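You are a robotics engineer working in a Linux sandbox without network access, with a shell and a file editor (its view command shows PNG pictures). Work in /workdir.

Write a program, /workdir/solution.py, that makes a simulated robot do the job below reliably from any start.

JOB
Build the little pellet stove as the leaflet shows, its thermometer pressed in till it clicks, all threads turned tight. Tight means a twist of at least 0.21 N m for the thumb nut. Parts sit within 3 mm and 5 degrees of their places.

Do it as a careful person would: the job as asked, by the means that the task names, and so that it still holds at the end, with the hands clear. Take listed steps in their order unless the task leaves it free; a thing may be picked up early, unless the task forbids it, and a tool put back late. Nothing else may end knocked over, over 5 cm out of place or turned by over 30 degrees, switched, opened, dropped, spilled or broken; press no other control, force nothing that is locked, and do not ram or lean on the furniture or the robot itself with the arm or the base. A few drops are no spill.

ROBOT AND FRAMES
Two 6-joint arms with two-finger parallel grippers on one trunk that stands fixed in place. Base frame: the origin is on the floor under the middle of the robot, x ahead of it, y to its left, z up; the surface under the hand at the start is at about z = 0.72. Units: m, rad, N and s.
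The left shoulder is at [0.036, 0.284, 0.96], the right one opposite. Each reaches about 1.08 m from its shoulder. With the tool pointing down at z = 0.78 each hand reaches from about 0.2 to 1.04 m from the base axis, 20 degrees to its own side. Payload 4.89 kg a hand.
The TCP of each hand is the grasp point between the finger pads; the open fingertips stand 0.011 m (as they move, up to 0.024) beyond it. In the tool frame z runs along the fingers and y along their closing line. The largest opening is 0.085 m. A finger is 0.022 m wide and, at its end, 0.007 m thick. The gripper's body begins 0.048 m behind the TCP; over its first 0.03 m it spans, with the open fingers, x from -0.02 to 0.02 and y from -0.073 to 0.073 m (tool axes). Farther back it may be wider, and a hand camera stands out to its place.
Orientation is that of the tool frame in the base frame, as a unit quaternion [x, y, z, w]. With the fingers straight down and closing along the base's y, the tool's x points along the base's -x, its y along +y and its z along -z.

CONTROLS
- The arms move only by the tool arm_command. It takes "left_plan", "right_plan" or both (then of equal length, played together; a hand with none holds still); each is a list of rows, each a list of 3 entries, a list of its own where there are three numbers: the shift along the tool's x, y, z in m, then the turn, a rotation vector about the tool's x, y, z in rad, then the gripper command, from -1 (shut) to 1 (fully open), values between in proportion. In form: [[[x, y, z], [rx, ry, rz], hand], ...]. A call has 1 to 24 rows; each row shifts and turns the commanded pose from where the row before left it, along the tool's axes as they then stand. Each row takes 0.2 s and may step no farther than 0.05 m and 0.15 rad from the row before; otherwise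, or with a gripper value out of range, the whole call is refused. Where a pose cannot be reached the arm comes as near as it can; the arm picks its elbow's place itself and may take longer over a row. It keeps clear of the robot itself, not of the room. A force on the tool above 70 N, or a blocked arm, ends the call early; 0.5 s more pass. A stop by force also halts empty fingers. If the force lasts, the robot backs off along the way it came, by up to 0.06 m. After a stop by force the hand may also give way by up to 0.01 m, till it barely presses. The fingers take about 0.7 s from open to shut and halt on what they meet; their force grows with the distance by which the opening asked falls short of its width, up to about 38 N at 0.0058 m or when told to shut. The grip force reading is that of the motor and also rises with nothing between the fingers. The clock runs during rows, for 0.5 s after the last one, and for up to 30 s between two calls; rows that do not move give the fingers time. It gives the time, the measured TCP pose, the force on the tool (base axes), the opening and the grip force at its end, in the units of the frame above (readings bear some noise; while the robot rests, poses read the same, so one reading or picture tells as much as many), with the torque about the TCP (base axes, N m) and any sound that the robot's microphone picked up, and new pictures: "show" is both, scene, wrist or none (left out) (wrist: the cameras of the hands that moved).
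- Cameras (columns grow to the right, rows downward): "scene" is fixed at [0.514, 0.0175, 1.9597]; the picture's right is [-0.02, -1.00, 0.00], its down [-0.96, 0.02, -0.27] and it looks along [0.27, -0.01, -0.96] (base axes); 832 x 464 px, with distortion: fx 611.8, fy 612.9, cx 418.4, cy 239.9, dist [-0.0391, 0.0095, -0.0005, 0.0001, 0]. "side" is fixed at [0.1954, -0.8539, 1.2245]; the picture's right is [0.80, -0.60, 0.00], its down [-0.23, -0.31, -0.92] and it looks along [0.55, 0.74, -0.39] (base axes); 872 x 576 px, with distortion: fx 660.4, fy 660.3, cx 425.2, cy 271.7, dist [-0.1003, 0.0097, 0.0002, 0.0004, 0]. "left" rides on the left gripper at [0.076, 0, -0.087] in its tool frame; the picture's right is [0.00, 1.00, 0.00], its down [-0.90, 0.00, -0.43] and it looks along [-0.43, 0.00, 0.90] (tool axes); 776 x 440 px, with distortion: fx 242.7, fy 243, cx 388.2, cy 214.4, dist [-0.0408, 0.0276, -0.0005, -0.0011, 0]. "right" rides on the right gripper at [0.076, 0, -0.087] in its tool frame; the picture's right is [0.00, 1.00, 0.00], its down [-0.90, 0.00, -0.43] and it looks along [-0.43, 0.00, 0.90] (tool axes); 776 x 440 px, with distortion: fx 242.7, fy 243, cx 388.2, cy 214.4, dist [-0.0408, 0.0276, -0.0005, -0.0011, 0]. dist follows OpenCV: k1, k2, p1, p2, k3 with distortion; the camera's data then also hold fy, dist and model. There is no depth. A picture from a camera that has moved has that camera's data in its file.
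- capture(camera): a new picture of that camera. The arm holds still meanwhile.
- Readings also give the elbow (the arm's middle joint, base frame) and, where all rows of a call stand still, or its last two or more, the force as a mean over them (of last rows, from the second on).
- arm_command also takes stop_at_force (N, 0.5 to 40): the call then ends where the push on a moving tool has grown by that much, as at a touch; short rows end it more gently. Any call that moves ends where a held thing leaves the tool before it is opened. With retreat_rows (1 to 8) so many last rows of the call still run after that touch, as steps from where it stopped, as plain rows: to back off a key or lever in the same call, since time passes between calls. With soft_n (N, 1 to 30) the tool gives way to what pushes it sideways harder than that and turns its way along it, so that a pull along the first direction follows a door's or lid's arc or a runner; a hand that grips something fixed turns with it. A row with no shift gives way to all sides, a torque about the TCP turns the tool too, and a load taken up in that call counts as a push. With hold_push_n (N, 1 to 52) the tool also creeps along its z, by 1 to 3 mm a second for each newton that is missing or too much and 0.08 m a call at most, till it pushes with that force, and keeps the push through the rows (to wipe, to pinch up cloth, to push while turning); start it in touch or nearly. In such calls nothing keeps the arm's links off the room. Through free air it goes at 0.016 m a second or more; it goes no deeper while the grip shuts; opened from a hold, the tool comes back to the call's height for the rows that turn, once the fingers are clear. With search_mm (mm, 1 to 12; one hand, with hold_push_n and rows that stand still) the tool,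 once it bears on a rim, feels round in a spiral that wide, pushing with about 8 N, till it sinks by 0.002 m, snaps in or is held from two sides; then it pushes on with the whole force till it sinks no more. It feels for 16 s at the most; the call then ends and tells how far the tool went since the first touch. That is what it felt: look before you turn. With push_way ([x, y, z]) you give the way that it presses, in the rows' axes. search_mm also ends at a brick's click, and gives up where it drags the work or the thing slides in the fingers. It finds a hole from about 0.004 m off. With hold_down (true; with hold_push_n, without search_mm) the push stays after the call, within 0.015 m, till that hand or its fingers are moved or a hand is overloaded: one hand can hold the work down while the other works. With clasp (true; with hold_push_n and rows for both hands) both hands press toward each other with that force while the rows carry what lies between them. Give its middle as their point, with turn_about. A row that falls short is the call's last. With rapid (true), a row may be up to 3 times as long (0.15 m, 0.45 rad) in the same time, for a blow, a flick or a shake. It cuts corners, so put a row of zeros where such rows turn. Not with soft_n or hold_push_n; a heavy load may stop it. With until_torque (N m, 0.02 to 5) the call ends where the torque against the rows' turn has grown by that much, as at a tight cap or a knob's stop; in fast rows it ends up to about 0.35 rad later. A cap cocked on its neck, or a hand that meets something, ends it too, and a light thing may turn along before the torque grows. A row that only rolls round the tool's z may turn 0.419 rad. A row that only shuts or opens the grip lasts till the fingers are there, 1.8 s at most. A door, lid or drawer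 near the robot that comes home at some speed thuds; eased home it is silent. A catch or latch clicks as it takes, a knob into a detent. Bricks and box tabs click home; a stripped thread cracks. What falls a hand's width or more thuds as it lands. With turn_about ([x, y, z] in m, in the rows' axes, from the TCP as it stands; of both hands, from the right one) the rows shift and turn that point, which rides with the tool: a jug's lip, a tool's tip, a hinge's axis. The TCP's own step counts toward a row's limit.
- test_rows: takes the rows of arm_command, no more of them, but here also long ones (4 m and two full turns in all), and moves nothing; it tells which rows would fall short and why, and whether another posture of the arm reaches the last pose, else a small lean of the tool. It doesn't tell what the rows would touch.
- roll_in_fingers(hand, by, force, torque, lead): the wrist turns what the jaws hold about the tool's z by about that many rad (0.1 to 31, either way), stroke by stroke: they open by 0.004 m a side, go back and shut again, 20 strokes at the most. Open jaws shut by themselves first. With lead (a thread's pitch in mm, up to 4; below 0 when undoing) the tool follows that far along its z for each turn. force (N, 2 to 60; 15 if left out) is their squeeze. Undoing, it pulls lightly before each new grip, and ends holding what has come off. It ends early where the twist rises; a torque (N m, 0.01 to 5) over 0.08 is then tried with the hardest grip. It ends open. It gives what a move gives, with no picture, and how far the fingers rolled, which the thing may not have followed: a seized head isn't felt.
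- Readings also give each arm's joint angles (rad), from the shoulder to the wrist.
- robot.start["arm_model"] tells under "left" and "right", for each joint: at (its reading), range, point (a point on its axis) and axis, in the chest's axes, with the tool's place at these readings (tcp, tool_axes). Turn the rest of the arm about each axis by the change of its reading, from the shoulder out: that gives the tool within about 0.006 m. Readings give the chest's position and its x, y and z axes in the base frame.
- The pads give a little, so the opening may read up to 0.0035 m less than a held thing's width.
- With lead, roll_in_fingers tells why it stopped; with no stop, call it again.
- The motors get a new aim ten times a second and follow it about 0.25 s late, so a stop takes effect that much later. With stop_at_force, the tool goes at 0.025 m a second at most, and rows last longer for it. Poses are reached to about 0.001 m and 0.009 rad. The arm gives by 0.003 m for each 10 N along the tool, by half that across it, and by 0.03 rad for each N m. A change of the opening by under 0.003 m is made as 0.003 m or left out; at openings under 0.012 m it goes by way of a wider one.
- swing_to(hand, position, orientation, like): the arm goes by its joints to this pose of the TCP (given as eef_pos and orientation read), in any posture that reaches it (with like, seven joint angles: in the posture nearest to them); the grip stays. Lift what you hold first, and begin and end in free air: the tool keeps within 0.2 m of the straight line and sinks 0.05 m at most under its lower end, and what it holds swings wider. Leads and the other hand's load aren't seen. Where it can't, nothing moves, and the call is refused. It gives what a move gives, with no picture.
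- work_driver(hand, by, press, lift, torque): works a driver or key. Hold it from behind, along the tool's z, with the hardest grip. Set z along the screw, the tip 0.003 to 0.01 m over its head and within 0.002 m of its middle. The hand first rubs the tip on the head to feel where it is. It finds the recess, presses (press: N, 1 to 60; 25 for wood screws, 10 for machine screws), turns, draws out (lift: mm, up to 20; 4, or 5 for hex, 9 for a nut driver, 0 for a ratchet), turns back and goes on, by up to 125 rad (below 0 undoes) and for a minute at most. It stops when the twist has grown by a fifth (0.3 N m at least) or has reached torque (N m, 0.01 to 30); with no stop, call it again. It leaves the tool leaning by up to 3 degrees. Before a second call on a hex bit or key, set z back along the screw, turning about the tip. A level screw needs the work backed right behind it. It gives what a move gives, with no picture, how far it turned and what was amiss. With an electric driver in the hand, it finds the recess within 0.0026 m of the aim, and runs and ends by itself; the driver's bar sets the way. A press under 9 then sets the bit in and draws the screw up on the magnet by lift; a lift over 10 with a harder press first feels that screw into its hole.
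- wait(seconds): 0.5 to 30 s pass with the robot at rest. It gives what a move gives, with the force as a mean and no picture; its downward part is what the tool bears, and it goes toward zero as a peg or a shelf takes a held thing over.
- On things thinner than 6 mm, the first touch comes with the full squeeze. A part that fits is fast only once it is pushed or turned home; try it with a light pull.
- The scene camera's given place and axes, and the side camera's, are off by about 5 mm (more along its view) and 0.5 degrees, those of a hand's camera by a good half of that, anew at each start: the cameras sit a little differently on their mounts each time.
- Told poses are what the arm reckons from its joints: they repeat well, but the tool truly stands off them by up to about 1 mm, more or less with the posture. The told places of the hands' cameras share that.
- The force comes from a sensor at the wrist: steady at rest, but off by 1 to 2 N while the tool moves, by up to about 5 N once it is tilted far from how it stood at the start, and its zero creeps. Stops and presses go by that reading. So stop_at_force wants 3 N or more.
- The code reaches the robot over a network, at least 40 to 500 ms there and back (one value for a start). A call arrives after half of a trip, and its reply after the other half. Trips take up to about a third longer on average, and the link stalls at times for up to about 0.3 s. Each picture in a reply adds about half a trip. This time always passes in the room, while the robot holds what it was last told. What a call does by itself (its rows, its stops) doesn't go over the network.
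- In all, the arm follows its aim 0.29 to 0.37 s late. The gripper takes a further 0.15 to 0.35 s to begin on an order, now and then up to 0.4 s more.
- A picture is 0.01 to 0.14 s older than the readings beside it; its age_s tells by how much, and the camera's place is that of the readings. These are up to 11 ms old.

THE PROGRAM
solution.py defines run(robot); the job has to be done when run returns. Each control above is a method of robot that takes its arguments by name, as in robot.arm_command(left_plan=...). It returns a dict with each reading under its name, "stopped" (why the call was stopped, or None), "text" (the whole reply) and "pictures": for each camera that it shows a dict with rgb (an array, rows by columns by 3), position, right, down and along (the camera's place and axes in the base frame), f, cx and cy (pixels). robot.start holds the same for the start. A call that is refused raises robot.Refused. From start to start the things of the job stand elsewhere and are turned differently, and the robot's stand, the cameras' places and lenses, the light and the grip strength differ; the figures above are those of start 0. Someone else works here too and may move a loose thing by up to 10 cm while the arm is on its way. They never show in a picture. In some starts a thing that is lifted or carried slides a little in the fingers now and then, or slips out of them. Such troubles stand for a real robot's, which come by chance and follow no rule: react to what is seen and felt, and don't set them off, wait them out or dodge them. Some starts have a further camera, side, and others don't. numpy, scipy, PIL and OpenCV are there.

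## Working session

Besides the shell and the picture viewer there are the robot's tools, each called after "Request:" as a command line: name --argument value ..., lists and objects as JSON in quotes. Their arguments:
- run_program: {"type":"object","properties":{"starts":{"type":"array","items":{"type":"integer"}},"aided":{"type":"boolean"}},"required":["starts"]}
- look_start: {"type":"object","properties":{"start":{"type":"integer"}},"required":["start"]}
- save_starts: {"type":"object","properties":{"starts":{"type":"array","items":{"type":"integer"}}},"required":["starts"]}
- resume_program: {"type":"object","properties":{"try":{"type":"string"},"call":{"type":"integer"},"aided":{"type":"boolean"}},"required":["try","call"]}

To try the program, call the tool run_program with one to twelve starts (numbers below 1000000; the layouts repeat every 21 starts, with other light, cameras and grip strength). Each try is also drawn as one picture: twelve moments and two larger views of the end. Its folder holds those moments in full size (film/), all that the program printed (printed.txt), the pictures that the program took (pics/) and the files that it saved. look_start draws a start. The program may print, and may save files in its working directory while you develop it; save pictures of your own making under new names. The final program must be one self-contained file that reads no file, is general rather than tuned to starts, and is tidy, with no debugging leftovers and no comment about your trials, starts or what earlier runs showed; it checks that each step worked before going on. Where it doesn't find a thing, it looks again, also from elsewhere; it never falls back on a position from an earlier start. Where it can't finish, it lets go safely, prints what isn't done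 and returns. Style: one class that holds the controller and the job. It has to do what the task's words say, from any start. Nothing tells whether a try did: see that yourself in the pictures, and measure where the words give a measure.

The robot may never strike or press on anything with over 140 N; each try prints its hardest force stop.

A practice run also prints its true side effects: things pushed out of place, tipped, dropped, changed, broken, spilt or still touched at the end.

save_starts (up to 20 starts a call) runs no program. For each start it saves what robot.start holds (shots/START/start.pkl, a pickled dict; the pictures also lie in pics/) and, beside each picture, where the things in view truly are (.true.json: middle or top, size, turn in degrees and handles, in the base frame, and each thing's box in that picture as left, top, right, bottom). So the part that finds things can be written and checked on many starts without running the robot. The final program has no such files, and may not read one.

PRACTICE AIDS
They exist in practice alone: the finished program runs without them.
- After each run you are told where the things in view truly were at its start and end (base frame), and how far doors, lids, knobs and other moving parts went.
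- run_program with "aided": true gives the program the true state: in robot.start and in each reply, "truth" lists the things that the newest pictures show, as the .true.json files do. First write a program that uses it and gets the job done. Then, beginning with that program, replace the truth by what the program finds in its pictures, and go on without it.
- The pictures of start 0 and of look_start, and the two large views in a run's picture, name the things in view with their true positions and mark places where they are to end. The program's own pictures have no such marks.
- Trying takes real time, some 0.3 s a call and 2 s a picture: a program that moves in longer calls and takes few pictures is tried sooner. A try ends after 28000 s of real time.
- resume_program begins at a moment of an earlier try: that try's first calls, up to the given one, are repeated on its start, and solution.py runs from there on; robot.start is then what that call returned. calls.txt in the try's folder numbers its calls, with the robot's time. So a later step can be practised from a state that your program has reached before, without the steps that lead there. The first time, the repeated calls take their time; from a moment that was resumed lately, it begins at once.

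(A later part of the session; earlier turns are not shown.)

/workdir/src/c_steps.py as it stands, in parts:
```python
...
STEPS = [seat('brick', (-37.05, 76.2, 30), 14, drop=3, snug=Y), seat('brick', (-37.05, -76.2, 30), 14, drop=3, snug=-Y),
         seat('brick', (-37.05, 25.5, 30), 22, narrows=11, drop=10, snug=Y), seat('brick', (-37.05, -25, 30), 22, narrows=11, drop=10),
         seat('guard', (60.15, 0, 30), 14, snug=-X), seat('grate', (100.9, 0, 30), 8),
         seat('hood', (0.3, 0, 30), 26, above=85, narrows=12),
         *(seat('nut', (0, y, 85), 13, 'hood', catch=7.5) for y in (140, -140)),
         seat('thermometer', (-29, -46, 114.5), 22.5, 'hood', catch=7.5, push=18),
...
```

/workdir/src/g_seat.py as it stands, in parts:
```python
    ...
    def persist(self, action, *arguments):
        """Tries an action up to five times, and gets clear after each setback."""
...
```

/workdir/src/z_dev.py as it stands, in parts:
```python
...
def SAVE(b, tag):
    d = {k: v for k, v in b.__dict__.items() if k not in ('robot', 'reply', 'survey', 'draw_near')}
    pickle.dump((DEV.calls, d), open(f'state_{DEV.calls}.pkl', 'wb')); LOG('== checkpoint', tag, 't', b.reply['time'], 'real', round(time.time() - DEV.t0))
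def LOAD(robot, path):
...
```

```bash
cd /workdir; cat src/f_job.py
```

```text
    # ------------------------------------------------------------ planning

    def opening_for(self, hand, thing, pose, grasp, margins, least):
        """The widest of these openings with which the hand comes clear to a grasp of the thing at this pose."""
        tool = pose @ grasp.pose
        way = [tool @ frame(Z * -back) for back in np.linspace(0, BACK, 4)] + [shifted(tool, Z * LIFT)]
        for opening in np.minimum(WIDEST, grasp.width + np.array(margins)):
            if self.clearance(hand, way, opening, without=[thing]) > least:
                return opening
        return None

    def pickings(self, thing, pose, most_lean):
        """The ways to take a thing that lies at this pose, the easiest first."""
        ways = []
        for hand, grasp in product(SIDES, grasps(thing.name)):
            arm = grasp.lean <= most_lean and posture(hand, pose @ grasp.pose)
            if arm:
                ways.append((grasp.cost + arm.strain + 0.3 * bearing(hand, pose[:3, 3])[1], hand, grasp))
        for _, hand, grasp in sorted(ways, key=lambda way: way[0]):
            arm = arm_balls(hand, pose @ grasp.pose)
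            if np.min(distance(thing.shape, carry(inverse(pose), arm[:, :3])) - arm[:, 3]) > 0.003:
                yield hand, grasp

    def plan(self, thing, goals, pose=None, most_lean=9.0, above=0.04, look_ahead=False):
        """A hand, a grasp and one of the goals, such that the thing can be taken and put there; None if there is none."""
        pose = thing.pose if pose is None else pose
        for hand, grasp in self.pickings(thing, pose, most_lean):
            arms = [(posture(hand, shifted(goal @ grasp.pose, Z * above)), goal) for goal in goals]
            ends = [goal for arm, goal in sorted((a for a in arms if a[0] and a[0].strain < 0.4), key=lambda a: a[0].strain)]
            opening = ends and self.opening_for(hand, thing, pose, grasp, (0.03, 0.018, 0.01), 0.002)
            for goal in ends if opening else ():
                if look_ahead or self.opening_for(hand, thing, goal, grasp, (RELEASE,), 0.0005):
                    return Record(hand=hand, grasp=grasp, opening=opening, goal=goal)
        return None

    @staticmethod
    def alike(name, pose):
        """The poses in which the part looks just as in this one."""
        sides = LIKE_SIDES.get(name, 1)
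        return [pose @ frame(turn=Z * 2 * np.pi * k / sides) for k in range(sides)]

    # ------------------------------------------------------------ handling

    def take(self, thing, make_plan):
        """Grips a thing as make_plan says, following it if it has been moved. Gives the plan; None if there is none."""
        for _ in range(8):
            if not thing.known:
                self.search(thing)
            plan, expected = make_plan(), thing.pose
            if not plan:
                return None
            LOG('take', thing.name, plan.hand, 'lean', round(np.degrees(plan.grasp.lean)), 'open', round(plan.opening, 3)) #D
            self.use(plan.hand)
            self.opening[self.hand] = plan.opening
            before = thing.pose @ plan.grasp.pose @ frame(Z * -BACK)
            views = self.look_across(before) if thing.name in ('guard', 'nut') else []
            self.travel(before)
            views.append(self.look())
            if not self.find_near(thing, views[-1]):
                thing.known = False
                continue
            if len(views) > 1:
                pose, sureness = self.rate(thing, views, thing.pose)
                LOG('  both', round(sureness, 2), POSE(pose), TRUE(thing.name, pose)) #D
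                thing.pose = pose if sureness > 0.45 else thing.pose
            if (apart(thing.pose, expected) < 0.012 and angle_between(thing.pose, expected) < 0.12
                    and self.opening_for(self.hand, thing, thing.pose, plan.grasp, [plan.opening - plan.grasp.width], 0.001)
                    and self.close_on(thing, plan.grasp)):
                return plan
        raise RuntimeError(f'the {thing.name} could not be gripped')

    def close_on(self, thing, grasp):
        """Goes in to the grasp and shuts the fingers. If the thing isn't there, backs out again."""
        opening, tool = self.opening[self.hand], thing.pose @ grasp.pose
        self.move(tool @ frame(Z * -0.04))
        if not self.move(tool, 0.005, stop_at_force=8):
            pose, sureness = self.rate(thing, [self.look()], thing.pose)
            LOG('  last look', round(sureness, 2), POSE(inverse(thing.pose) @ pose), 'tool', POSE(inverse(tool) @ self.tool)) #D
            if sureness > 0.25 and apart(pose, thing.pose) < 0.004:
                self.set_fingers(0.0)
                LOG('  width', self.width) #D
                if abs(self.width - grasp.width) < 0.0028:
                    slide = carry(inverse(self.tool), tool[:3, 3]) * (1, 0, 1)
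                    self.load, self.in_hand, self.held_width = thing, frame(slide) @ inverse(grasp.pose), self.width
                    return True
                self.set_fingers(opening)
        LOG('  backing out', self.reply['stopped']) #D
        self.move(tool @ frame(Z * -BACK))
        return False

    def lift(self, height=LIFT):
        self.move(shifted(self.tool, unit(self.load.pose[:3, 2] * (self.load.name in PLATE_PLACES) + 0.01 * Z) * height), 0.006)

    def check_hold(self, view):
        """Finds how the load truly sits between the fingers: about as it did before, unless it has clearly slid."""
        load, pivot = self.load, self.tool @ frame(Z * (fingertip(self.width) - 0.008))
        fits = [fit([view], load.shape, load.pose, (shift, 0.0004, shift, 0.002, turn, 0.002), (), reaches, pivot=pivot)
                for shift, turn, reaches in ((0.0006, 0.004, (3, 2, 1.5)), (0.004, 0.06, (9, 5, 3, 2, 1.5)))]
        pose, share = fits[fits[1][1] > fits[0][1] + 0.05]
        LOG('  hold', *(f'{s:.2f} ' + POSE(inverse(pivot) @ p @ inverse(load.pose) @ pivot) for p, s in fits), 'F', self.force) #D
        if share > 0.3:
            load.pose = read_needle(view, pose) if load.name == 'thermometer' else pose
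            self.in_hand = inverse(self.tool) @ load.pose

    def back_off(self):
        self.move(drawn_in(self.hand, self.tool @ frame(Z * -BACK)))

    def put_down(self, goal):
        """Sets the load on the table."""
        thing = self.load
        self.travel(shifted(goal, Z * 0.03) @ inverse(self.in_hand))
        self.check_hold(self.look())
        self.move(shifted(goal, Z * 0.004) @ inverse(self.in_hand), 0.005, stop_at_force=6)
        self.move(shifted(goal, Z * -0.004) @ inverse(self.in_hand), CREEPING, stop_at_force=4)
        self.release(self.held_width + 0.012)
        thing.pose = goal
        self.back_off()
        thing.known = self.find_near(thing, self.look())

    def free_spots(self, thing, keep_clear=()):
        """Upright poses for a thing on the bare table, off the other things and the models' lanes in keep_clear.

        Roomy ones come first, and of those the nearest.
        """
        spots = carry(self.table, [(x, y, 0) for x in np.arange(-0.36, 0.2, 0.02) for y in np.arange(-0.56, 0.57, 0.02)])
        spots = sorted(spots, key=lambda spot: size(spot - thing.pose[:3, 3]))
        turns = [0] if thing.name in ROUND else np.radians([0, 30, -30, 60, -60, 90, -90, 120, -120, 150, -150, 180])
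        outlines = [(turn, footprint(thing.shape, [flat(0, 0, turn)], 0)) for turn in np.add(turns, yaw_of(thing.pose))]
        for margin in (0.035, 0.018):
            taken = [footprint(shape, [pose], margin) for shape, pose in self.scenery(thing)]
            taken += [footprint(shape, poses, margin + 0.01) for shape, poses in keep_clear]
            for spot, (turn, outline) in product(spots, outlines):
                own = outline + spot[:2].astype(np.float32)
                corners = carry(inverse(self.table), np.insert(own[:, 0], 2, TABLE, 1))[:, :2]
                if np.all(abs(corners) < np.subtract(TABLE_HALF, 0.04)) and not any(overlap(own, other) for other in taken):
                    yield flat(*spot[:2], turn)

    def park(self, thing, is_handy, keep_clear=()):
        """Moves a part to the nearest free spot from which it can be fitted; the thermometer goes into its stand."""
        def make_plan():
            poses = islice(filter(is_handy, islice(self.free_spots(thing, keep_clear), 1500)), 20)
            return next(filter(None, (self.plan(thing, self.alike(thing.name, pose)) for pose in poses)), None)

        if thing.name == 'thermometer':
            return self.stow(thing)
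        if thing.name == 'guard':
            return self.draw_rack(thing, is_handy)
        plan = self.take(thing, make_plan)
        if not plan:
            raise RuntimeError(f'the {thing.name} is out of reach')
        LOG('park', thing.name, POSE(plan.goal)) #D
        self.lift()
        self.put_down(plan.goal)

    def draw_rack(self, guard, is_handy):
        """Grips the guard askew, as the arm is too short to grip it squarely, and draws its rack a little nearer by it."""
        rack = self.named('rack')[0]

        def make_plan():
            way = unit((shoulder(self.hands_for(guard.pose[:3, 3])[0]) - guard.pose[:3, 3]) * (1, 1, 0))
            moves = product(np.arange(0.015, 0.041, 0.005), np.radians([0, 10, -10, 20, -20]))
            for length, turn in sorted(moves, key=lambda move: move[0] + 0.05 * abs(move[1])):
                motion = frame(rack.pose[:3, 3] + way * length, Z * turn) @ frame(-rack.pose[:3, 3])
                plan = is_handy(shifted(motion @ guard.pose, way * -0.005))
                for skew in np.radians([3, -3, 6, -6, 9, -9, 12, -12, 15, -15]) if plan else ():
                    grasp = Record(**{**vars(plan.grasp), 'pose': plan.grasp.pose @ frame(turn=X * skew)})
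                    opening = self.opening_for(plan.hand, guard, guard.pose, grasp, (0.018,), 0.002)
                    if opening:
                        LOG('  draw rack', length, turn, skew) #D
                        return Record(hand=plan.hand, grasp=grasp, opening=opening, motion=motion,
                                      end=motion @ guard.pose @ plan.grasp.pose)
            return None

        plan = self.take(guard, make_plan)
        if not plan:
            raise RuntimeError('the guard is out of reach')
        before = self.load.pose
        self.move(plan.end, 0.002)
        self.release(plan.opening)
        guard.pose = before
        for thing in self.things:
            if thing is rack or (thing.name in PLATE_PLACES and not on_table(thing.shape, thing.pose)):
                thing.pose = plan.motion @ thing.pose
        self.back_off()

    # ------------------------------------------------------------ the base

    def is_handy(self, thing, base_pose, pose):
        """Whether a part at this pose can be taken upright and brought to its places on a base at that pose."""
        goals = [self.alike(thing.name, base_pose @ step.place) for step in STEPS if step.name == thing.name]
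        return all(self.plan(thing, each, pose, 0.0, look_ahead=True) for each in goals)

    def work_place(self):
        """The place nearest to the base's own where upright hands reach every seat, and the parts in the way there."""
        home, options = self.base.pose, []
        loose = [t for t in self.things if t is not self.base]
        takers = {t.name: {hand for hand in SIDES if all(bearing(hand, o.pose[:3, 3])[1] < 1.08 for o in self.named(t.name))}
                  for t in loose}
        for length, angle in product(np.arange(0, 0.3, 0.015), np.radians(np.arange(-20, 21, 5))):
            pose = home @ frame((-length * np.cos(angle), length * np.sin(angle), 0))
            cost = length + 0.05 * abs(angle)
            for step in STEPS:
                tool = pose @ step.place @ frame(Z * (step.above + SHAPES[step.name].high[2]))
                hands = {hand for hand in SIDES if (arm := posture(hand, tool @ DOWN)) and arm.elbow > 0.45}
                cost += 0 if hands & takers[step.name] else 0.15 if hands else 1
            blockers = []
            for thing in loose if length else ():
                fixed = thing.name in ('stand', 'rack', 'hood') or not on_table(thing.shape, thing.pose)
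                if overlap(footprint(self.base.shape, [home, pose], 0.008 if fixed else 0.025), footprint(thing.shape, [thing.pose], 0)):
                    cost += 9 if fixed else 0.2 if thing.name == 'thermometer' else 0.06
                    blockers.append(thing)
            options.append((cost, pose, blockers))
        cost, pose, blockers = min(options, key=lambda option: option[0])
        LOG('work place', round(cost, 2), POSE(pose), [t.name for t in blockers]) #D
        return pose, blockers

    def draw_near(self):
        """Draws the base toward the robot if some seat is beyond the reach of an upright hand."""
        goal, blockers = self.work_place()
        if apart(goal, self.base.pose) < 0.005:
            return
        for thing in blockers:
            self.park(thing, partial(self.is_handy, thing, goal), [(self.base.shape, [self.base.pose, goal])])
        plan = self.take(self.base, lambda: self.plan(self.base, [goal], most_lean=0.3, look_ahead=True))
        if not plan:
            raise RuntimeError('the base is out of reach')
        self.move(goal @ inverse(self.in_hand), 0.006)
        LOG('  dragged', self.force, self.reply['stopped']) #D
        self.release(plan.opening)
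        self.base.pose = ground_of(self.base.pose)
        self.back_off()
        self.find_base()
        self.calibrate()

    def push_back(self):
        """Pushes the stove back to where the base stood, with the shut fingers on the front edge of its plate."""
        for _ in range(6):
            way = carry(inverse(self.base.pose), self.home[:3, 3])[:2]
            if way[0] < 0.012:
                break
            offset = np.clip(-0.14 * way[1] / way[0], -0.03, 0.03)
            tips = frame((-0.147, offset, 0.0235), Y * -0.6) @ DOWN @ frame((0.011, 0, -fingertip(0.0)))
            stop = self.base.pose @ frame((*way * min(1, 0.09 / way[0]), 0))
            start, end = self.base.pose @ frame(X * -0.015) @ tips, stop @ frame(X * 0.006) @ tips
            hands = [h for h in self.hands_for(end[:3, 3]) if posture(h, end) and self.clearance(h, [start], 0.0) > 0.004]
            if not hands:
                raise RuntimeError('no hand gets behind the stove to push it back')
            self.use(hands[0])
            self.set_fingers(0.0)
            self.travel(start @ frame(Z * -0.04))
            self.move(start, 0.005, stop_at_force=8)
            self.move(end, 0.005)
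            LOG('  pushed', self.force, self.reply['stopped'], POSE(inverse(end) @ self.tool)) #D
            self.base.pose = ground_of(self.tool @ inverse(tips))
            self.move(shifted(self.tool, -0.02 * self.base.pose[:3, 0]), 0.005)
            self.back_off()
            self.find_base()
        LOG('back', POSE(inverse(self.home) @ self.base.pose)) #D
        if apart(self.base.pose, self.home) > 0.04:
            raise RuntimeError('the stove is not back in its place')
```

```bash
cd /workdir; cat src/g_seat.py src/z_dev.py; cat tmp/z1.py; cat build.py; cat lg.sh; cat tmp/off.py
```

```text
    # ------------------------------------------------------------ the steps

    def host_of(self, step):
        """What the step's part goes on: the stove as far as it is built, or the thermometer's stand."""
        return self.named('stand')[0] if step.on == 'stand' else self.base

    def seat_of(self, step):
        return self.host_of(step).pose @ step.place

    def over_seat(self, step, height):
        """The tool's pose that has the load this high over its seat."""
        return self.seat_of(step) @ frame(Z * height) @ self.turn @ inverse(self.in_hand)

    def misfit(self, step, pose):
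        """How far a pose is from the step's seat: the shift and the angle."""
        seat = self.seat_of(step)
        angle = (np.arccos(min(1.0, pose[:3, 2] @ seat[:3, 2])) if step.name in ROUND
                 else min(angle_between(pose, each) for each in self.alike(step.name, seat)))
        return carry(inverse(seat), pose[:3, 3]), angle

    def goals_of(self, step):
        """The poses in which the step's part may be let go. On the hood, the thermometer's dial is to face the front."""
        seat = shifted(self.seat_of(step), Z * step.drop)
        return [seat] if (step.name, step.on) == ('thermometer', 'hood') else self.alike(step.name, seat)

    def measure(self, step, views):
        """Brings the host's pose up to date by the very part that the step's part sits on. Tells how well that shows."""
        host = self.host_of(step)
        shape, pose = SHAPES[step.on], host.pose @ PLACES[step.on]
        others = self.scenery(host) + [(SHAPES[s.name], self.seat_of(s)) for s in self.done if s.name != step.on]
        if max(visible_edges(view, shape, pose, others).part for view in views) < 0.1:
            return 1.0
        found, share = fit(views, shape, pose, (0.001, 0.001, 0, 0, 0, 0.005 * (step.on not in ROUND)), others)
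        LOG('  parent', step.on, round(share, 2), POSE(inverse(pose) @ found)) #D
        if share > 0.35:
            host.pose = found @ inverse(PLACES[step.on])
        return share

    def fetch(self, step):
        """Takes a part for the step, by way of a handier spot if need be."""
        def make_plan(thing):
            return self.plan(thing, self.goals_of(step), most_lean=step.most_lean, above=step.above)

        def effort(thing):
            if not thing.known or thing.pose[2, 3] > TABLE + 0.02:
                return -9
            plan = make_plan(thing)
            return plan.grasp.cost - plan.opening if plan else 9

        loose = self.named(step.name)
        thing = min(loose, key=effort) if len(loose) > 1 else loose[0]
        if step.name in BULKY and (plan := make_plan(thing)):
            self.measure(step, [self.find_base([plan.hand])])
        plan = self.take(thing, partial(make_plan, thing))
        if not plan and step.on != 'stand':
            most_lean = 0.6 if step.name == 'guard' else 0.0
            self.park(thing, lambda pose: self.plan(thing, self.goals_of(step), pose, most_lean, step.above))
            plan = self.take(thing, partial(make_plan, thing))
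        if not plan:
            raise RuntimeError(f'the {step.name} can not be brought to its place')
        self.errand, self.turn = step, step.lean @ frame(turn=Z * yaw_of(inverse(self.seat_of(step)) @ plan.goal))
        self.lift(LIFT if on_table(thing.shape, thing.pose) else step.above)

    def height_over(self, step):
        return self.misfit(step, self.load.pose)[0][2]

    def lower(self, step, force):
        """Lowers the load till it is in place or bears with this force."""
        beyond = -step.drop if step.drop else 0.003 + 0.0003 * force - step.short
        self.move(shifted(self.tool, -Z * (self.height_over(step) + beyond)), 0.0015, stop_at_force=force)
        LOG('  lowered', 'F', self.force, 'M', self.moment, self.misfit(step, self.load.pose)[0] * 1e3) #D

    def push_down(self, force, **options):
        self.stand(hold_push_n=force, push_way=(-Z @ self.tool[:3, :3]).tolist(), **options)

    def approach(self, step):
        """Carries the load over its seat, following the host if it has been moved."""
        for _ in range(3):
            seat = self.seat_of(step)
            self.travel(self.over_seat(step, step.above))
            view = self.look()
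            self.check_hold(view)
            if step.name in BULKY or (self.measure(step, [view]) > 0.2 and apart(seat, self.seat_of(step)) < 0.003):
                return
            if not self.find_near(self.host_of(step), view):
                break
        raise RuntimeError(f'the {step.on} does not show where it should be')

    def feel(self):
        """Gives a function that tells how force and moment have changed from what they are now, at rest."""
        self.nudge()
        force, moment = self.force, self.moment
        return lambda: (self.force - force, self.moment - moment)

    def probe(self, step, level):
        """Feels the load down to this height, a millimetre at a time. Where it touches, it tries a little to one side."""
        untried = [np.array((x, y, 0)) for x, y in product(range(-3, 4), repeat=2) if 0 < np.hypot(x, y) <= 3]
        here, change = np.zeros(3), self.feel()
        while untried and self.height_over(step) > level:
            self.nudge(-Z * MM)
            force, moment = change()
            LOG('    probe', here, self.misfit(step, self.load.pose)[0] * 1e3, force, np.cross(Z, moment)) #D
            if force[2] > 1.5 or size(moment) > 0.1:
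                away = np.cross(moment, Z) / max(0.1, size(moment))
                away *= -1 if force @ away < -0.6 - force[2] / 2 else 1
                there = untried.pop(np.argmin([size(o) + 0.5 * size(o - here) - (o - here) @ away for o in untried]))
                self.nudge(Z * 2 * MM, (there - here) * MM)
                here = there

    def rub_in(self, step):
        """Lets the load bear lightly and rubs it to and fro, lane by lane, till it has sunk past its rims."""
        along, aside = self.seat_of(step)[:3, :2].T * MM
        change = self.feel()
        for lane in (0, 0, 1, -2, 3, -4, 5, -6, 3):
            while change()[0][2] < 2.5:
                if self.height_over(step) < step.narrows:
                    return
                self.nudge(-Z * MM)
                LOG('    probe', np.array([0, lane, 0]), self.misfit(step, self.load.pose)[0] * 1e3, change()[0], np.cross(Z, change()[1])) #D
            self.nudge(aside * lane, *[along] * 3, *[-along] * 6, *[along] * 3)
            LOG('  rubbed', lane, self.misfit(step, self.load.pose)[0] * 1e3, *change()) #D

    def set_snug(self, step):
        """Slides the load over to the side that it is to rest against."""
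        way, change = self.seat_of(step)[:3, :3] @ step.snug, self.feel()
        for _ in range(4):
            self.nudge(way * MM)
            LOG('    snug', self.misfit(step, self.load.pose)[0] * 1e3, *change()) #D
            if change()[1] @ np.cross(Z, way) > 0.07:
                break

    def insert(self, step):
        """Brings the load to its seat by sight and into it by feel."""
        for _ in range(3):
            self.move(self.over_seat(step, step.depth + 0.008), 0.005, stop_at_force=6)
            view = self.look()
            self.check_hold(view)
            if step.name not in BULKY:
                self.measure(step, [view])
            self.settle(self.over_seat(step, step.depth + 0.003) @ self.in_hand)
            if step.name == 'hood':
                self.probe(step, step.depth - 0.0035)
                self.rub_in(step)
            elif step.name not in ROUND:
                self.probe(step, step.narrows)
            if step.snug.any() and self.height_over(step) < step.depth - 0.002:
                self.move(shifted(self.tool, Z * min(0, step.short + 0.002 - self.height_over(step))), 0.0015, stop_at_force=4)
                self.set_snug(step)
            for force in (4, step.push):
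                self.lower(step, force)
                if step.name in ROUND and self.height_over(step) > max(step.depth - 0.003, step.short + 0.002):
                    self.push_down(step.push, search_mm=3)
                    LOG('  searched', 'F', self.force, self.misfit(step, self.load.pose)[0] * 1e3) #D
                if self.height_over(step) < step.short + 0.002:
                    break
            self.check_hold(self.look())
            shift, angle = self.misfit(step, self.load.pose)
            LOG('  before release', shift * 1e3, round(np.degrees(angle), 1)) #D
            if size(shift[:2]) < 0.0045 and shift[2] < step.short + (0.002 if step.drop else 0.003) and angle < 0.07:
                return
            self.move(shifted(self.tool, Z * (step.depth + 0.008 - shift[2])), 0.003)
        raise RuntimeError(f'the {step.name} does not go into its place')

    def screw_down(self, step):
        """Turns the nut down its stud till it is tight."""
        nut, self.load = self.load, None
        for _ in range(5):
            self.note(self.robot.roll_in_fingers(hand=self.hand, by=31, force=15, torque=NUT_TORQUE, lead=NUT_PITCH))
            nut.pose = self.tool @ self.in_hand
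            LOG('  rolled', self.reply['fingers rolled'], self.misfit(step, nut.pose)[0] * 1e3) #D
            height, tight = self.misfit(step, nut.pose)[0][2], 'rose to the torque' in self.reply['text']
            if tight or height < -0.004:
                break
        self.release(self.held_width + RELEASE)
        self.back_off()
        if not tight or abs(height) > 0.004:
            raise RuntimeError('the nut does not come tight on the hood')
        nut.pose = self.seat_of(step)

    def click_home(self, step, thermometer):
        """Presses the thermometer in with the shut fingertips, ever harder, till it clicks."""
        dial = carry(self.seat_of(step), Z * thermometer.shape.high[2])
        tips = [(hand, frame(dial + Z * 0.025, Z * heading) @ frame(turn=Y * lean) @ DOWN @ frame(Z * -fingertip(0.0)))
                for lean in (0, 0.15, 0.3) for hand in self.hands_for(dial) for heading in np.arange(12) * np.pi / 6]
        hand, pose = next(((hand, pose) for hand, pose in tips if (arm := posture(hand, pose)) and arm.strain < 0.12
                           and self.clearance(hand, [pose], 0.0) > 0.01), (None, None))
        if hand is None:
            raise RuntimeError('no hand gets over the thermometer')
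        self.use(hand)
        self.set_fingers(0.0)
        self.travel(pose)
        self.move(shifted(pose, Z * -0.025), 0.0015, stop_at_force=4)
        clicked = False
        for force in (15, 25, 35, 44, 52):
            self.push_down(force, rows=8)
            height = carry(self.tool, Z * fingertip(0.0))[2] - dial[2]
            LOG('  pressed', force, round(height * 1e3, 1), self.force, [l for l in self.reply['text'].splitlines() if 'heard' in l]) #D
            clicked = any(sound in self.reply['text'] for sound in ('snap', 'click')) or height < 0.001
            if clicked:
                break
        self.move(shifted(self.tool, Z * 0.03), 0.005)
        self.back_off()
        self.set_fingers(WIDEST)
        if not clicked:
            raise RuntimeError('the thermometer does not click home')
        thermometer.pose = self.seat_of(step)

    def check_seat(self, thing, step):
        """Looks from two sides whether the part sits in its place. If so, it counts as part of the stove from now on."""
        views = [self.look()]
        views += self.look_across(self.tool)
        self.measure(step, views)
        seat, others, turns = self.seat_of(step), self.scenery(thing), step.name not in ROUND
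        start = min(self.alike(step.name, seat), key=partial(angle_between, thing.pose))
        sway = 0.04 if step.name in PLATE_PLACES else 0.002
        _, in_place = fit(views, thing.shape, start, (0.0007, 0.0007, 0.0003, 0.002, sway, 0.005 * turns), others, (4, 2, 1.5))
        pose, share = fit(views, thing.shape, start, (0.004, 0.004, 0.005, 0.08, 0.08, 0.04 * turns), others, (14, 8, 4, 2.5, 1.5))
        shift, angle = self.misfit(step, pose)
        LOG('  seat', step.name, round(in_place, 2), round(share, 2), shift * 1e3, round(np.degrees(angle), 1), TRUE(step.name, pose)) #D
        astray = share > in_place + 0.1 and (size(shift[:2]) > 0.0035 or shift[2] > 0.003)
        if astray or max(in_place, share) < 0.35:
            thing.pose, thing.known = pose, share > 0.4
            raise RuntimeError(f'the {step.name} does not sit right')
        self.things = [t for t in self.things if t is not thing]
        self.done.append(step)
        self.base.shape = model(self.base.shape.solids + [moved(s, step.place[:3, 3]) for s in thing.shape.solids], 5)

    def bring(self, step):
        """Puts a part where the step says, and gives it."""
        if not self.load:
            self.fetch(step)
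        thing = self.load
        self.approach(step)
        self.insert(step)
        if step.name == 'nut':
            self.screw_down(step)
        else:
            self.release(self.held_width + RELEASE)
            thing.pose = shifted(thing.pose, Z * -step.drop)
            self.back_off()
        return thing

    def stow(self, thermometer):
        """Puts the thermometer into its stand, since it would topple on the bare table."""
        if not on_table(thermometer.shape, thermometer.pose):
            raise RuntimeError('the thermometer is out of reach in its stand')
        self.persist(self.bring, STOW_THERMOMETER)
        thermometer.known = self.find_near(thermometer, self.look())

    def install(self, step):
        thing = self.bring(step)
        if step.name == 'thermometer':
            self.click_home(step, thing)
        self.check_seat(thing, step)

    # ------------------------------------------------------------ the whole job

    def recover(self, step=None):
        """Gets the hand clear after a setback and sets down its load, unless that can't stand and its step is to be tried again."""
        thing = self.load
        if not thing:
            self.set_fingers(max(self.width, self.opening[self.hand]))
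        elif thing is self.base:
            self.release(self.held_width + 0.02)
            self.back_off()
        else:
            self.lift()
            if step is not self.errand or thing.name not in ('thermometer', *PLATE_PLACES):
                poses = (pose for spot in self.free_spots(thing) for pose in self.alike(thing.name, spot)
                         if self.clearance(self.hand, [pose @ inverse(self.in_hand)], self.width + 0.012, without=[thing]) > 0.002)
                goal = next(poses, None)
                if goal is None:
                    raise RuntimeError(f'there is no room to set the {thing.name} down')
                self.put_down(goal)

    def persist(self, action, *arguments):
        """Tries an action up to five times, and gets clear after each setback."""
        for attempts_left in range(4, -1, -1):
            try:
                if attempts_left < 4:
                    self.recover(*arguments)
                return action(*arguments)
            except (RuntimeError, self.robot.Refused) as setback:
                LOG('SETBACK', setback); SAVE(self, 'setback') #D
                if not attempts_left:
                    raise
                print(f'{setback}; trying again')

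    def work(self):
        try:
            self.persist(self.survey)
            SAVE(self, 'survey') #D
            self.persist(self.draw_near)
            SAVE(self, 'near') #D
            for step in STEPS[len(self.done):]:
                self.persist(self.install, step)
                SAVE(self, f'step {len(self.done) - 1} {step.name}') #D
            self.persist(self.push_back)
            LOG('tilts', [(t['name'], t['tilt']) for t in DEV.truth if t['tilt']]) #D
            print('The stove is built.')
        except (RuntimeError, self.robot.Refused) as failure:
            left = [step.name for step in STEPS[len(self.done):]] or ['pushing the stove back']
            print(f'Stopped because {failure}. Not done: {", ".join(left)}.')
        for action in (self.recover, self.rest):
            try:
                action()
            except (RuntimeError, self.robot.Refused) as failure:
                print(f'While getting clear: {failure}.')


def run(robot):
    StoveBuilder(robot).work()


import pickle, time, os, json
np.set_printoptions(precision=3, suppress=True, linewidth=200)
DEV = Record(robot=None, calls=0, truth=[], t0=time.time(), log=None)
NAMES = {'fire brick': 'brick', 'flame guard': 'guard', 'stove front': 'front', 'fire grate': 'grate', 'stove hood': 'hood', 'chimney pipe': 'chimney', 'rain cowl': 'cowl', 'pellet hopper': 'hopper', 'hopper lid': 'lid', 'thumb nut': 'nut', 'stove thermometer': 'thermometer', 'thermometer block': 'stand'}
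def LOG(*a):
    if DEV.log is None: DEV.log = open('log.txt', 'a', buffering=1)
    print(f'[{DEV.calls}]', *a, file=DEV.log)
def POSE(p):
    return '-' if p is None else '(%.1f %.1f %.1f | %.2f %.2f %.2f)' % (*(p[:3, 3] * 1e3), *np.degrees(turn_of(p)))
def TRUE(name, pose):
    c = [t for t in DEV.truth if NAMES.get(t['name']) == name]
    if not c or pose is None: return ''
    sh = SHAPES[name]; mid = carry(pose, (sh.low + sh.high) / 2 + Z * 0.005 * (name == 'cowl'))
    t = min(c, key=lambda t: size(mid - t['centre']))
    return 'err %s tilt %s yaw %s' % (((mid - t['centre']) * 1e3).round(1), t['tilt'], t['yaw'])
class Counting:
    def __init__(s, r): s.r = r; s.Refused = r.Refused; s.start = r.start; DEV.truth = r.start.get('truth', [])
    def __getattr__(s, n):
        f = getattr(s.r, n)
        def g(**k):
            DEV.calls += 1; out = f(**k); DEV.truth = out.get('truth') or DEV.truth
            if n != 'capture' and (out.get('stopped') or 'sound' in out.get('text', '').lower() or n != 'arm_command'):
                LOG('   *', n, {a: b for a, b in k.items() if 'plan' not in a}, out.get('stopped'), [l for l in out['text'].splitlines() if not l.startswith(('left_', 'right_', 'chest', 'time'))][:4])
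            return out
        return g
def SNAP(b, camera, view):
    os.makedirs('snaps', exist_ok=True); name = f'snaps/{DEV.calls:04d}'
    cv2.imwrite(name + '.png', (view.image - 12)[..., ::-1].clip(0, 255).astype('u1'))
    pickle.dump(dict(view={k: v for k, v in vars(view).items() if k not in ('image', 'hands')}, camera=camera, hand=b.hand, tools=b.tools, width=b.width, done=len(b.done), in_hand=b.in_hand,
                     things=[(t.name, t.pose, t.known, t is b.load) for t in b.things], truth=DEV.truth, table=b.table), open(name + '.pkl', 'wb'))
def SAVE(b, tag):
    d = {k: v for k, v in b.__dict__.items() if k not in ('robot', 'reply', 'survey', 'draw_near')}
    pickle.dump((DEV.calls, d), open(f'state_{DEV.calls}.pkl', 'wb')); LOG('== checkpoint', tag, 't', b.reply['time'], 'real', round(time.time() - DEV.t0))
def LOAD(robot, path):
    b = StoveBuilder(Counting(robot)); DEV.calls, d = pickle.load(open(path, 'rb')); b.__dict__.update(d); b.note(robot.start)
    for t in b.things: t.shape = SHAPES[t.name]
    if b.home is not None: b.survey = lambda: None
    if b.done: b.draw_near = lambda: None
    b.done = STEPS[:len(b.done)]
    if b.base: b.base.shape = model(BASE + [moved(s, st.place[:3, 3]) for st in b.done for s in SHAPES[st.name].solids], 5)
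    return b
def run(robot):
    StoveBuilder(Counting(robot)).work()
import sys,glob,re
src=''.join(open(f).read() for f in sorted(glob.glob('/workdir/src/[a-y]*.py')))
if sys.argv[1:]==['final']:
    out=''.join(l for l in src.splitlines(True) if not l.rstrip().endswith('#D'))
else:
    out=src+open('/workdir/src/z_dev.py').read()+'\n'+(open(sys.argv[1]).read() if sys.argv[1:] else '')
open('/workdir/solution.py','w').write(out); compile(out,'solution.py','exec'); print(len(out.splitlines()),'lines')
#!/bin/bash
# lg.sh RUN [from-call] [to-call]; V=1 verbose
awk -v f=${2:-0} -v t=${3:-99999} '{n=substr($1,2)+0; if (n>=f && n<=t) print}' runs/$1/log.txt | { if [ -z "$V" ]; then grep -vE "    probe|    snug|last look|  width|miss |\* arm_command \{'stop_at_force': (4|10|18|25)\}|\* arm_command \{'hold_push|\* roll_in"; else cat; fi; } | sed -e "s/the force on the tool changed by as much as was asked.*/force/" -e 's/ | -\?0.00 -\?0.00 / | /g' -e 's/ tilt 0//' -e 's/; the commanded.*//' | cut -c1-${W:-170}
import sys,glob,pickle,time; sys.path.insert(0,'/workdir')
exec(''.join(open(f).read() for f in sorted(glob.glob('/workdir/src/[a-y]*.py')))+open('/workdir/src/z_dev.py').read())
from truth import *
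def LOG(*a): pass
def tpose(t):
    k=NAMES[t['name']]; sh=SHAPES[k]; P=flat(*t['centre'][:2],np.radians(t['yaw']+90),t['centre'][2])@frame(turn=Y*-np.radians(t['tilt']))
    mid=(sh.low+sh.high)/2
    if k=='cowl': mid=np.array([0,0,.0225])
    return k,P@frame(-mid)
def world(i):
    b=StoveBuilder(Record(start=pickle.load(open(f'/workdir/shots/{i}/start.pkl','rb'))))
    s=stand(i)
    if i%21==12: home=flat(.58,-.6,np.radians(-46))
    else: home=flat(*s)@frame((.1265,-.17,0))
    b.base=b.add('base',home); b.base.seated=True; b.table=b.home=home
    b.add('stand',home@frame((-.1265,.17,0)))
    T={}
    for j in (i,i+21,i+42,i+63):
        for t in truth(j):
            if t['name'] in NAMES and NAMES[t['name']]!='stand' and not any(n==t['name'] and size(np.subtract(c,t['centre']))<.012 for n,c in T): T[t['name'],tuple(t['centre'])]=t
    for t in T.values():
        k,P=tpose(t); b.add(k,P if k in PLATE_PLACES else ground_of(P))
    if b.named('guard'): b.add('rack',ground_of(b.named('guard')[0].pose@inverse(PLATE_PLACES['guard'])))
    for hand in SIDES:
        poses = (b.rest_pose(hand, heading * SIDES[hand]) for heading in np.arange(-0.3, -1.2, -0.15))
        b.rests[hand] = next((p for p in poses if b.clearance(hand, [p], WIDEST) > 0.035), b.rests[hand])
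    return b
def state(run,n):
    b=StoveBuilder(Record(start=pickle.load(open('/workdir/shots/0/start.pkl','rb'))))
    c,d=pickle.load(open(f'/workdir/runs/{run}/state_{n}.pkl','rb')); b.__dict__.update(d)
    for t in b.things: t.shape=SHAPES[t.name]
    b.done=STEPS[:len(b.done)]
    b.base.shape = model(BASE + [moved(s, st.place[:3, 3]) for st in b.done for s in SHAPES[st.name].solids], 5)
    return b
def snap(run,n):
    d=pickle.load(open(f'/workdir/runs/{run}/snaps/{n:04d}.pkl','rb'))
    b=StoveBuilder(Record(start=pickle.load(open('/workdir/shots/0/start.pkl','rb'))))
    b.hand,b.tools,b.width,b.in_hand,b.table=d['hand'],d['tools'],d['width'],d['in_hand'],d['table']; b.done=STEPS[:d['done']]
    for name,pose,known,held in d['things']:
        t=b.add(name,pose); t.known=known
        if held: b.load=t
        if name=='base': b.base=t; t.shape=model(BASE + [moved(s, st.place[:3, 3]) for st in b.done for s in SHAPES[st.name].solids], 5)
    v=Record(**d['view']); v.image=cv2.imread(f'/workdir/runs/{run}/snaps/{n:04d}.png')[...,::-1].astype('f4')+12.5
    v.hands=[(gripper(round(min(WIDEST,b.width),3)),b.tools[h]) for h in ([b.hand] if d['camera'] in SIDES else SIDES)]
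    b.mounts[d['camera']]=v.mount; DEV.truth=d['truth']
    return b,v
```

```bash
cd /workdir; cat > tmp/r1.py <<'E'
def run(robot):
    b = LOAD(robot,'/workdir/runs/023_start117/state_543.pkl')
    b.persist(b.install, STEPS[6]); SAVE(b,'hood')
E
python3 build.py tmp/r1.py; ls runs/023_start117 | head -40; cat runs/023_start117/printed.txt | head
```

```text
1793 lines
calls.txt
film
film.png
log.txt
pics
printed.txt
snaps
solution.py
state_1078.pkl
state_108.pkl
state_1104.pkl
state_1146.pkl
state_1177.pkl
state_1209.pkl
state_1232.pkl
state_1252.pkl
state_1272.pkl
state_1291.pkl
state_214.pkl
state_26.pkl
state_315.pkl
state_358.pkl
state_393.pkl
state_424.pkl
state_446.pkl
state_478.pkl
state_498.pkl
state_543.pkl
state_788.pkl
the brick does not sit right; trying again
the brick does not sit right; trying again
row 1 steps farther than a row can; nothing moved; trying again
row 1 steps farther than a row can; nothing moved; trying again
the hood does not go into its place; trying again
The stove is built.
```

Request:
resume_program --try "023_start117" --call 543 --aided true

```text
start 117: the program ran to its end; ended at 1061 s after 41 calls; force stops 0; side effects: none; picture: runs/024_start117/film.png
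truly, at the start (base frame, m): fire brick middle [0.361, -0.714, 0.731], turned -144.0 degrees; fire brick middle [0.39, -0.471, 0.731], turned -48.0 degrees; fire brick middle [0.225, -0.734, 0.731], turned -119.0 degrees; fire brick middle [0.085, -0.774, 0.731], turned 53.0 degrees; flame guard middle [0.394, -0.918, 0.752], turned -140.0 degrees; stove front middle [0.427, -0.958, 0.775], turned -140.0 degrees; fire grate middle [0.288, -0.93, 0.738], turned 44.0 degrees; stove hood middle [0.863, -0.419, 0.786], turned -134.0 degrees; chimney pipe middle [0.939, -0.197, 0.77], turned 51.0 degrees; rain cowl middle [0.821, -0.127, 0.742], turned -164.0 degrees; pellet hopper middle [0.635, -0.107, 0.748], turned 137.0 degrees; hopper lid middle [0.756, -0.207, 0.734], turned 117.0 degrees; thumb nut middle [0.618, -0.233, 0.727], turned -176.0 degrees; thumb nut middle [1.051, -0.341, 0.727], turned 144.0 degrees; stove thermometer middle [0.579, -0.318, 0.738], turned -43.0 degrees; slotted block middle [0.415, -0.944, 0.732], turned -140.0 degrees
truly, at the end (base frame, m): fire brick middle [0.496, -0.632, 0.761], turned -135.0 degrees; fire brick middle [0.532, -0.597, 0.761], turned -135.0 degrees; fire brick middle [0.569, -0.56, 0.761], turned -135.0 degrees; fire brick middle [0.604, -0.524, 0.761], turned 45.0 degrees; flame guard middle [0.618, -0.645, 0.776], turned 45.0 degrees; stove front middle [0.427, -0.958, 0.775], turned -140.0 degrees; fire grate middle [0.646, -0.678, 0.772], turned -135.0 degrees; stove hood middle [0.579, -0.607, 0.816], turned -135.0 degrees; chimney pipe middle [0.939, -0.197, 0.77], turned 51.0 degrees; rain cowl middle [0.821, -0.127, 0.742], turned -164.0 degrees; pellet hopper middle [0.635, -0.107, 0.748],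 turned 137.0 degrees; hopper lid middle [0.756, -0.207, 0.734], turned 117.0 degrees; thumb nut middle [0.618, -0.233, 0.727], turned -176.0 degrees; thumb nut middle [1.051, -0.341, 0.727], turned 144.0 degrees; stove thermometer middle [0.579, -0.318, 0.738], turned -43.0 degrees; stove base middle [0.575, -0.603, 0.769], turned -135.0 degrees
```

```bash
cd /workdir; V=1 ./lg.sh 024_start117; cat runs/024_start117/printed.txt; grep -n "farther" -B6 runs/023_start117/log.txt | cut -c1-200 | head -40
```

```text
[545]   find base 0.38 of [0.38] (576.5 -604.4 720.0 | -45.24) 
[545]   find base 0.38 of [0.38 0.23 0.22] (576.3 -604.3 720.0 | -45.31) 
[545]   find base 0.38 of [0.38 0.38 0.23 0.22 0.09 0.08 0.06] (576.5 -604.4 720.0 | -45.24) 
[545]   parent base 0.61 (0.1 0.0 0.0 | 0.02)
[545] take hood right lean 0 open 0.047
[547]   find hood 0.65 of [0.65] (861.4 -417.0 720.0 | -43.83) err [ 0.9 -0.4 -0.3] yaw -134.0
[550]   last look 0.57 (0.2 -0.1 0.0 | 0.02) tool (0.2 0.0 0.2 | -0.06 -0.47 -0.14)
[551]   width 0.0182
[554]   hold 0.44 (0.2 0.2 0.2 | -0.03 0.03 0.00) 0.52 (-0.2 0.3 -0.3 | -0.04 0.81 0.01) F [-0.3  0.2 -6.2]
[556]   hold 0.64 (0.1 0.2 0.1 | -0.03 -0.01 0.01) 0.68 (0.2 0.2 0.2 | -0.03 -0.14 0.01) F [-0.3  0.2 -6.3]
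[557]     miss (-0.1 0.0 0.2 | 0.02 0.03 -0.24)
[559]     probe [0. 0. 0.] [-0.167  0.231 27.703] [-0.4  0.  -0.5] [ 0.013  0.001 -0.   ]
[560]     probe [0. 0. 0.] [-0.167  0.231 27.703] [-0.5  0.3  0. ] [ 0.     0.002 -0.   ]
[561]     probe [0. 0. 0.] [ 0.187  0.303 26.603] [-0.3  0.  -0.4] [-0.002  0.011  0.   ]
[562]     probe [0. 0. 0.] [-0.591  0.371 25.503] [-0.2 -0.2  0.5] [ 0.003  0.001 -0.   ]
[563]     probe [0. 0. 0.] [-0.52   0.301 24.103] [-0.6 -0.6  0.4] [ 0.006  0.005 -0.   ]
[564]     probe [0. 0. 0.] [-0.591  0.23  22.903] [-0.2 -0.3  1. ] [ 0.013  0.007 -0.   ]
[565]     probe [0. 0. 0.] [-0.591  0.23  22.903] [-0.4 -0.2  1. ] [ 0.015  0.001 -0.   ]
[566]     probe [0. 0. 0.] [-0.517 -0.689 21.503] [ 0.2 -0.1 -0.1] [-0.002  0.006  0.   ]
[568]     probe [0 0 0] [-0.446 -0.618 20.403] [-0.1 -0.1 -0.6] [-0.015  0.017  0.   ]
[569]     probe [0 0 0] [-0.375 -0.689 19.003] [ 0.2 -0.2 -0.5] [-0.003  0.013  0.   ]
[570]     probe [0 0 0] [-0.305 -0.618 18.803] [ 0.2 -0.2 -0.5] [-0.003  0.013  0.   ]
[571]     probe [0 0 0] [-0.163 -0.617 17.303] [ 0.2  0.  -0.2] [-0.012  0.01   0.   ]
[572]     probe [0 0 0] [ 0.119 -0.475 16.103] [-0.2 -0.1  0.1] [-0.008  0.006  0.   ]
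[573]     probe [0 0 0] [ 0.119 -0.616 14.803] [-0.3 -0.2 -0.2] [-0.012  0.012  0.   ]
[574]     probe [0 0 0] [ 0.119 -0.616 14.803] [-0.6 -0.2 -0.2] [-0.004  0.002  0.   ]
[575]     probe [0 0 0] [ 0.261 -0.616 13.603] [-0.4 -0.4  0.3] [ 0.004  0.014 -0.   ]
[576]     probe [0 0 0] [-0.591 -0.369 12.503] [ 0.  -0.4 -0.1] [ 0.02  -0.046  0.   ]
[577]     probe [0 0 0] [-0.662 -0.44  11.303] [-0.5 -0.5  0. ] [ 0.01 -0.    0.  ]
[578]    * arm_command {'stop_at_force': 4} stopped in row 12 (right hand): force
[578]   lowered F [-0.7  0.  -5.9] M [ 0.027 -0.104  0.009] [-0.063  0.079  0.513]
[579]   hold 0.60 (0.0 0.3 -0.1 | -0.03 0.01 0.02) 0.60 (-0.1 0.2 -0.0 | -0.03 0.42 0.02) F [-0.9 -0.2 -5.9]
[579]   before release [0.514 0.031 0.568] 0.2
[584]   seat hood 0.78 0.77 [0.014 0.389 0.075] 0.3 err [ 0.7  0.1 -0.2] yaw -135.0
[584] == checkpoint hood t 1060.8 real 771
315-[431]   last look 0.59 (-0.0 0.1 0.0 | -0.00 0.02 -0.02) tool (0.1 0.1 -0.8 | 0.03 0.13 0.05)
316-[432]   width 0.0026
317-[436]   hold 0.39 (-0.0 -0.3 -0.0 | -0.00 0.00 -0.05) 0.20 (-0.4 -0.3 -1.0 | -0.00 0.13 -0.04) F [-0.4 -0.2 -2.8]
318-[436]   parent base 0.48 (-0.2 -0.0 0.0 | 0.00 0.00 0.04)
319-[441]   hold 0.45 (-0.0 -0.2 -0.0 | -0.00 0.00 -0.05) 0.24 (-0.4 -0.4 -0.9 | -0.00 0.15 -0.04) F [ 0.1 -0.5 -2.5]
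320-[441]   parent base 0.51 (-0.1 0.0 0.0 | 0.00 0.00 0.04)
321:[446] SETBACK row 1 steps farther than a row can; nothing moved
--
348-[483]   last look 0.57 (0.2 -0.4 0.0 | 0.00 0.00 0.03) tool (0.5 -0.6 -0.2 | 0.28 0.24 -0.04)
349-[484]   width 0.0026
350-[488]   hold 0.08 (0.1 0.0 0.0 | 0.00 0.00 -0.00) 0.63 (-2.0 -0.0 0.2 | 0.00 -0.69 0.00) F [-0.3  0.8 -2. ]
351-[488]   parent base 0.4 (-0.1 -0.4 0.0 | 0.00 0.00 0.09)
352-[493]   hold 0.62 (-0.1 0.0 -0.0 | 0.00 -0.01 0.00) 0.62 (-0.1 0.0 0.0 | 0.00 -0.08 0.00) F [-0.1  0.5 -1.9]
353-[493]   parent base 0.47 (0.0 -0.2 0.0 | 0.00 0.00 0.02)
354:[498] SETBACK row 1 steps farther than a row can; nothing moved
```

```bash
cd /workdir; python3 build.py tmp/z1.py
```

```text
1792 lines
```

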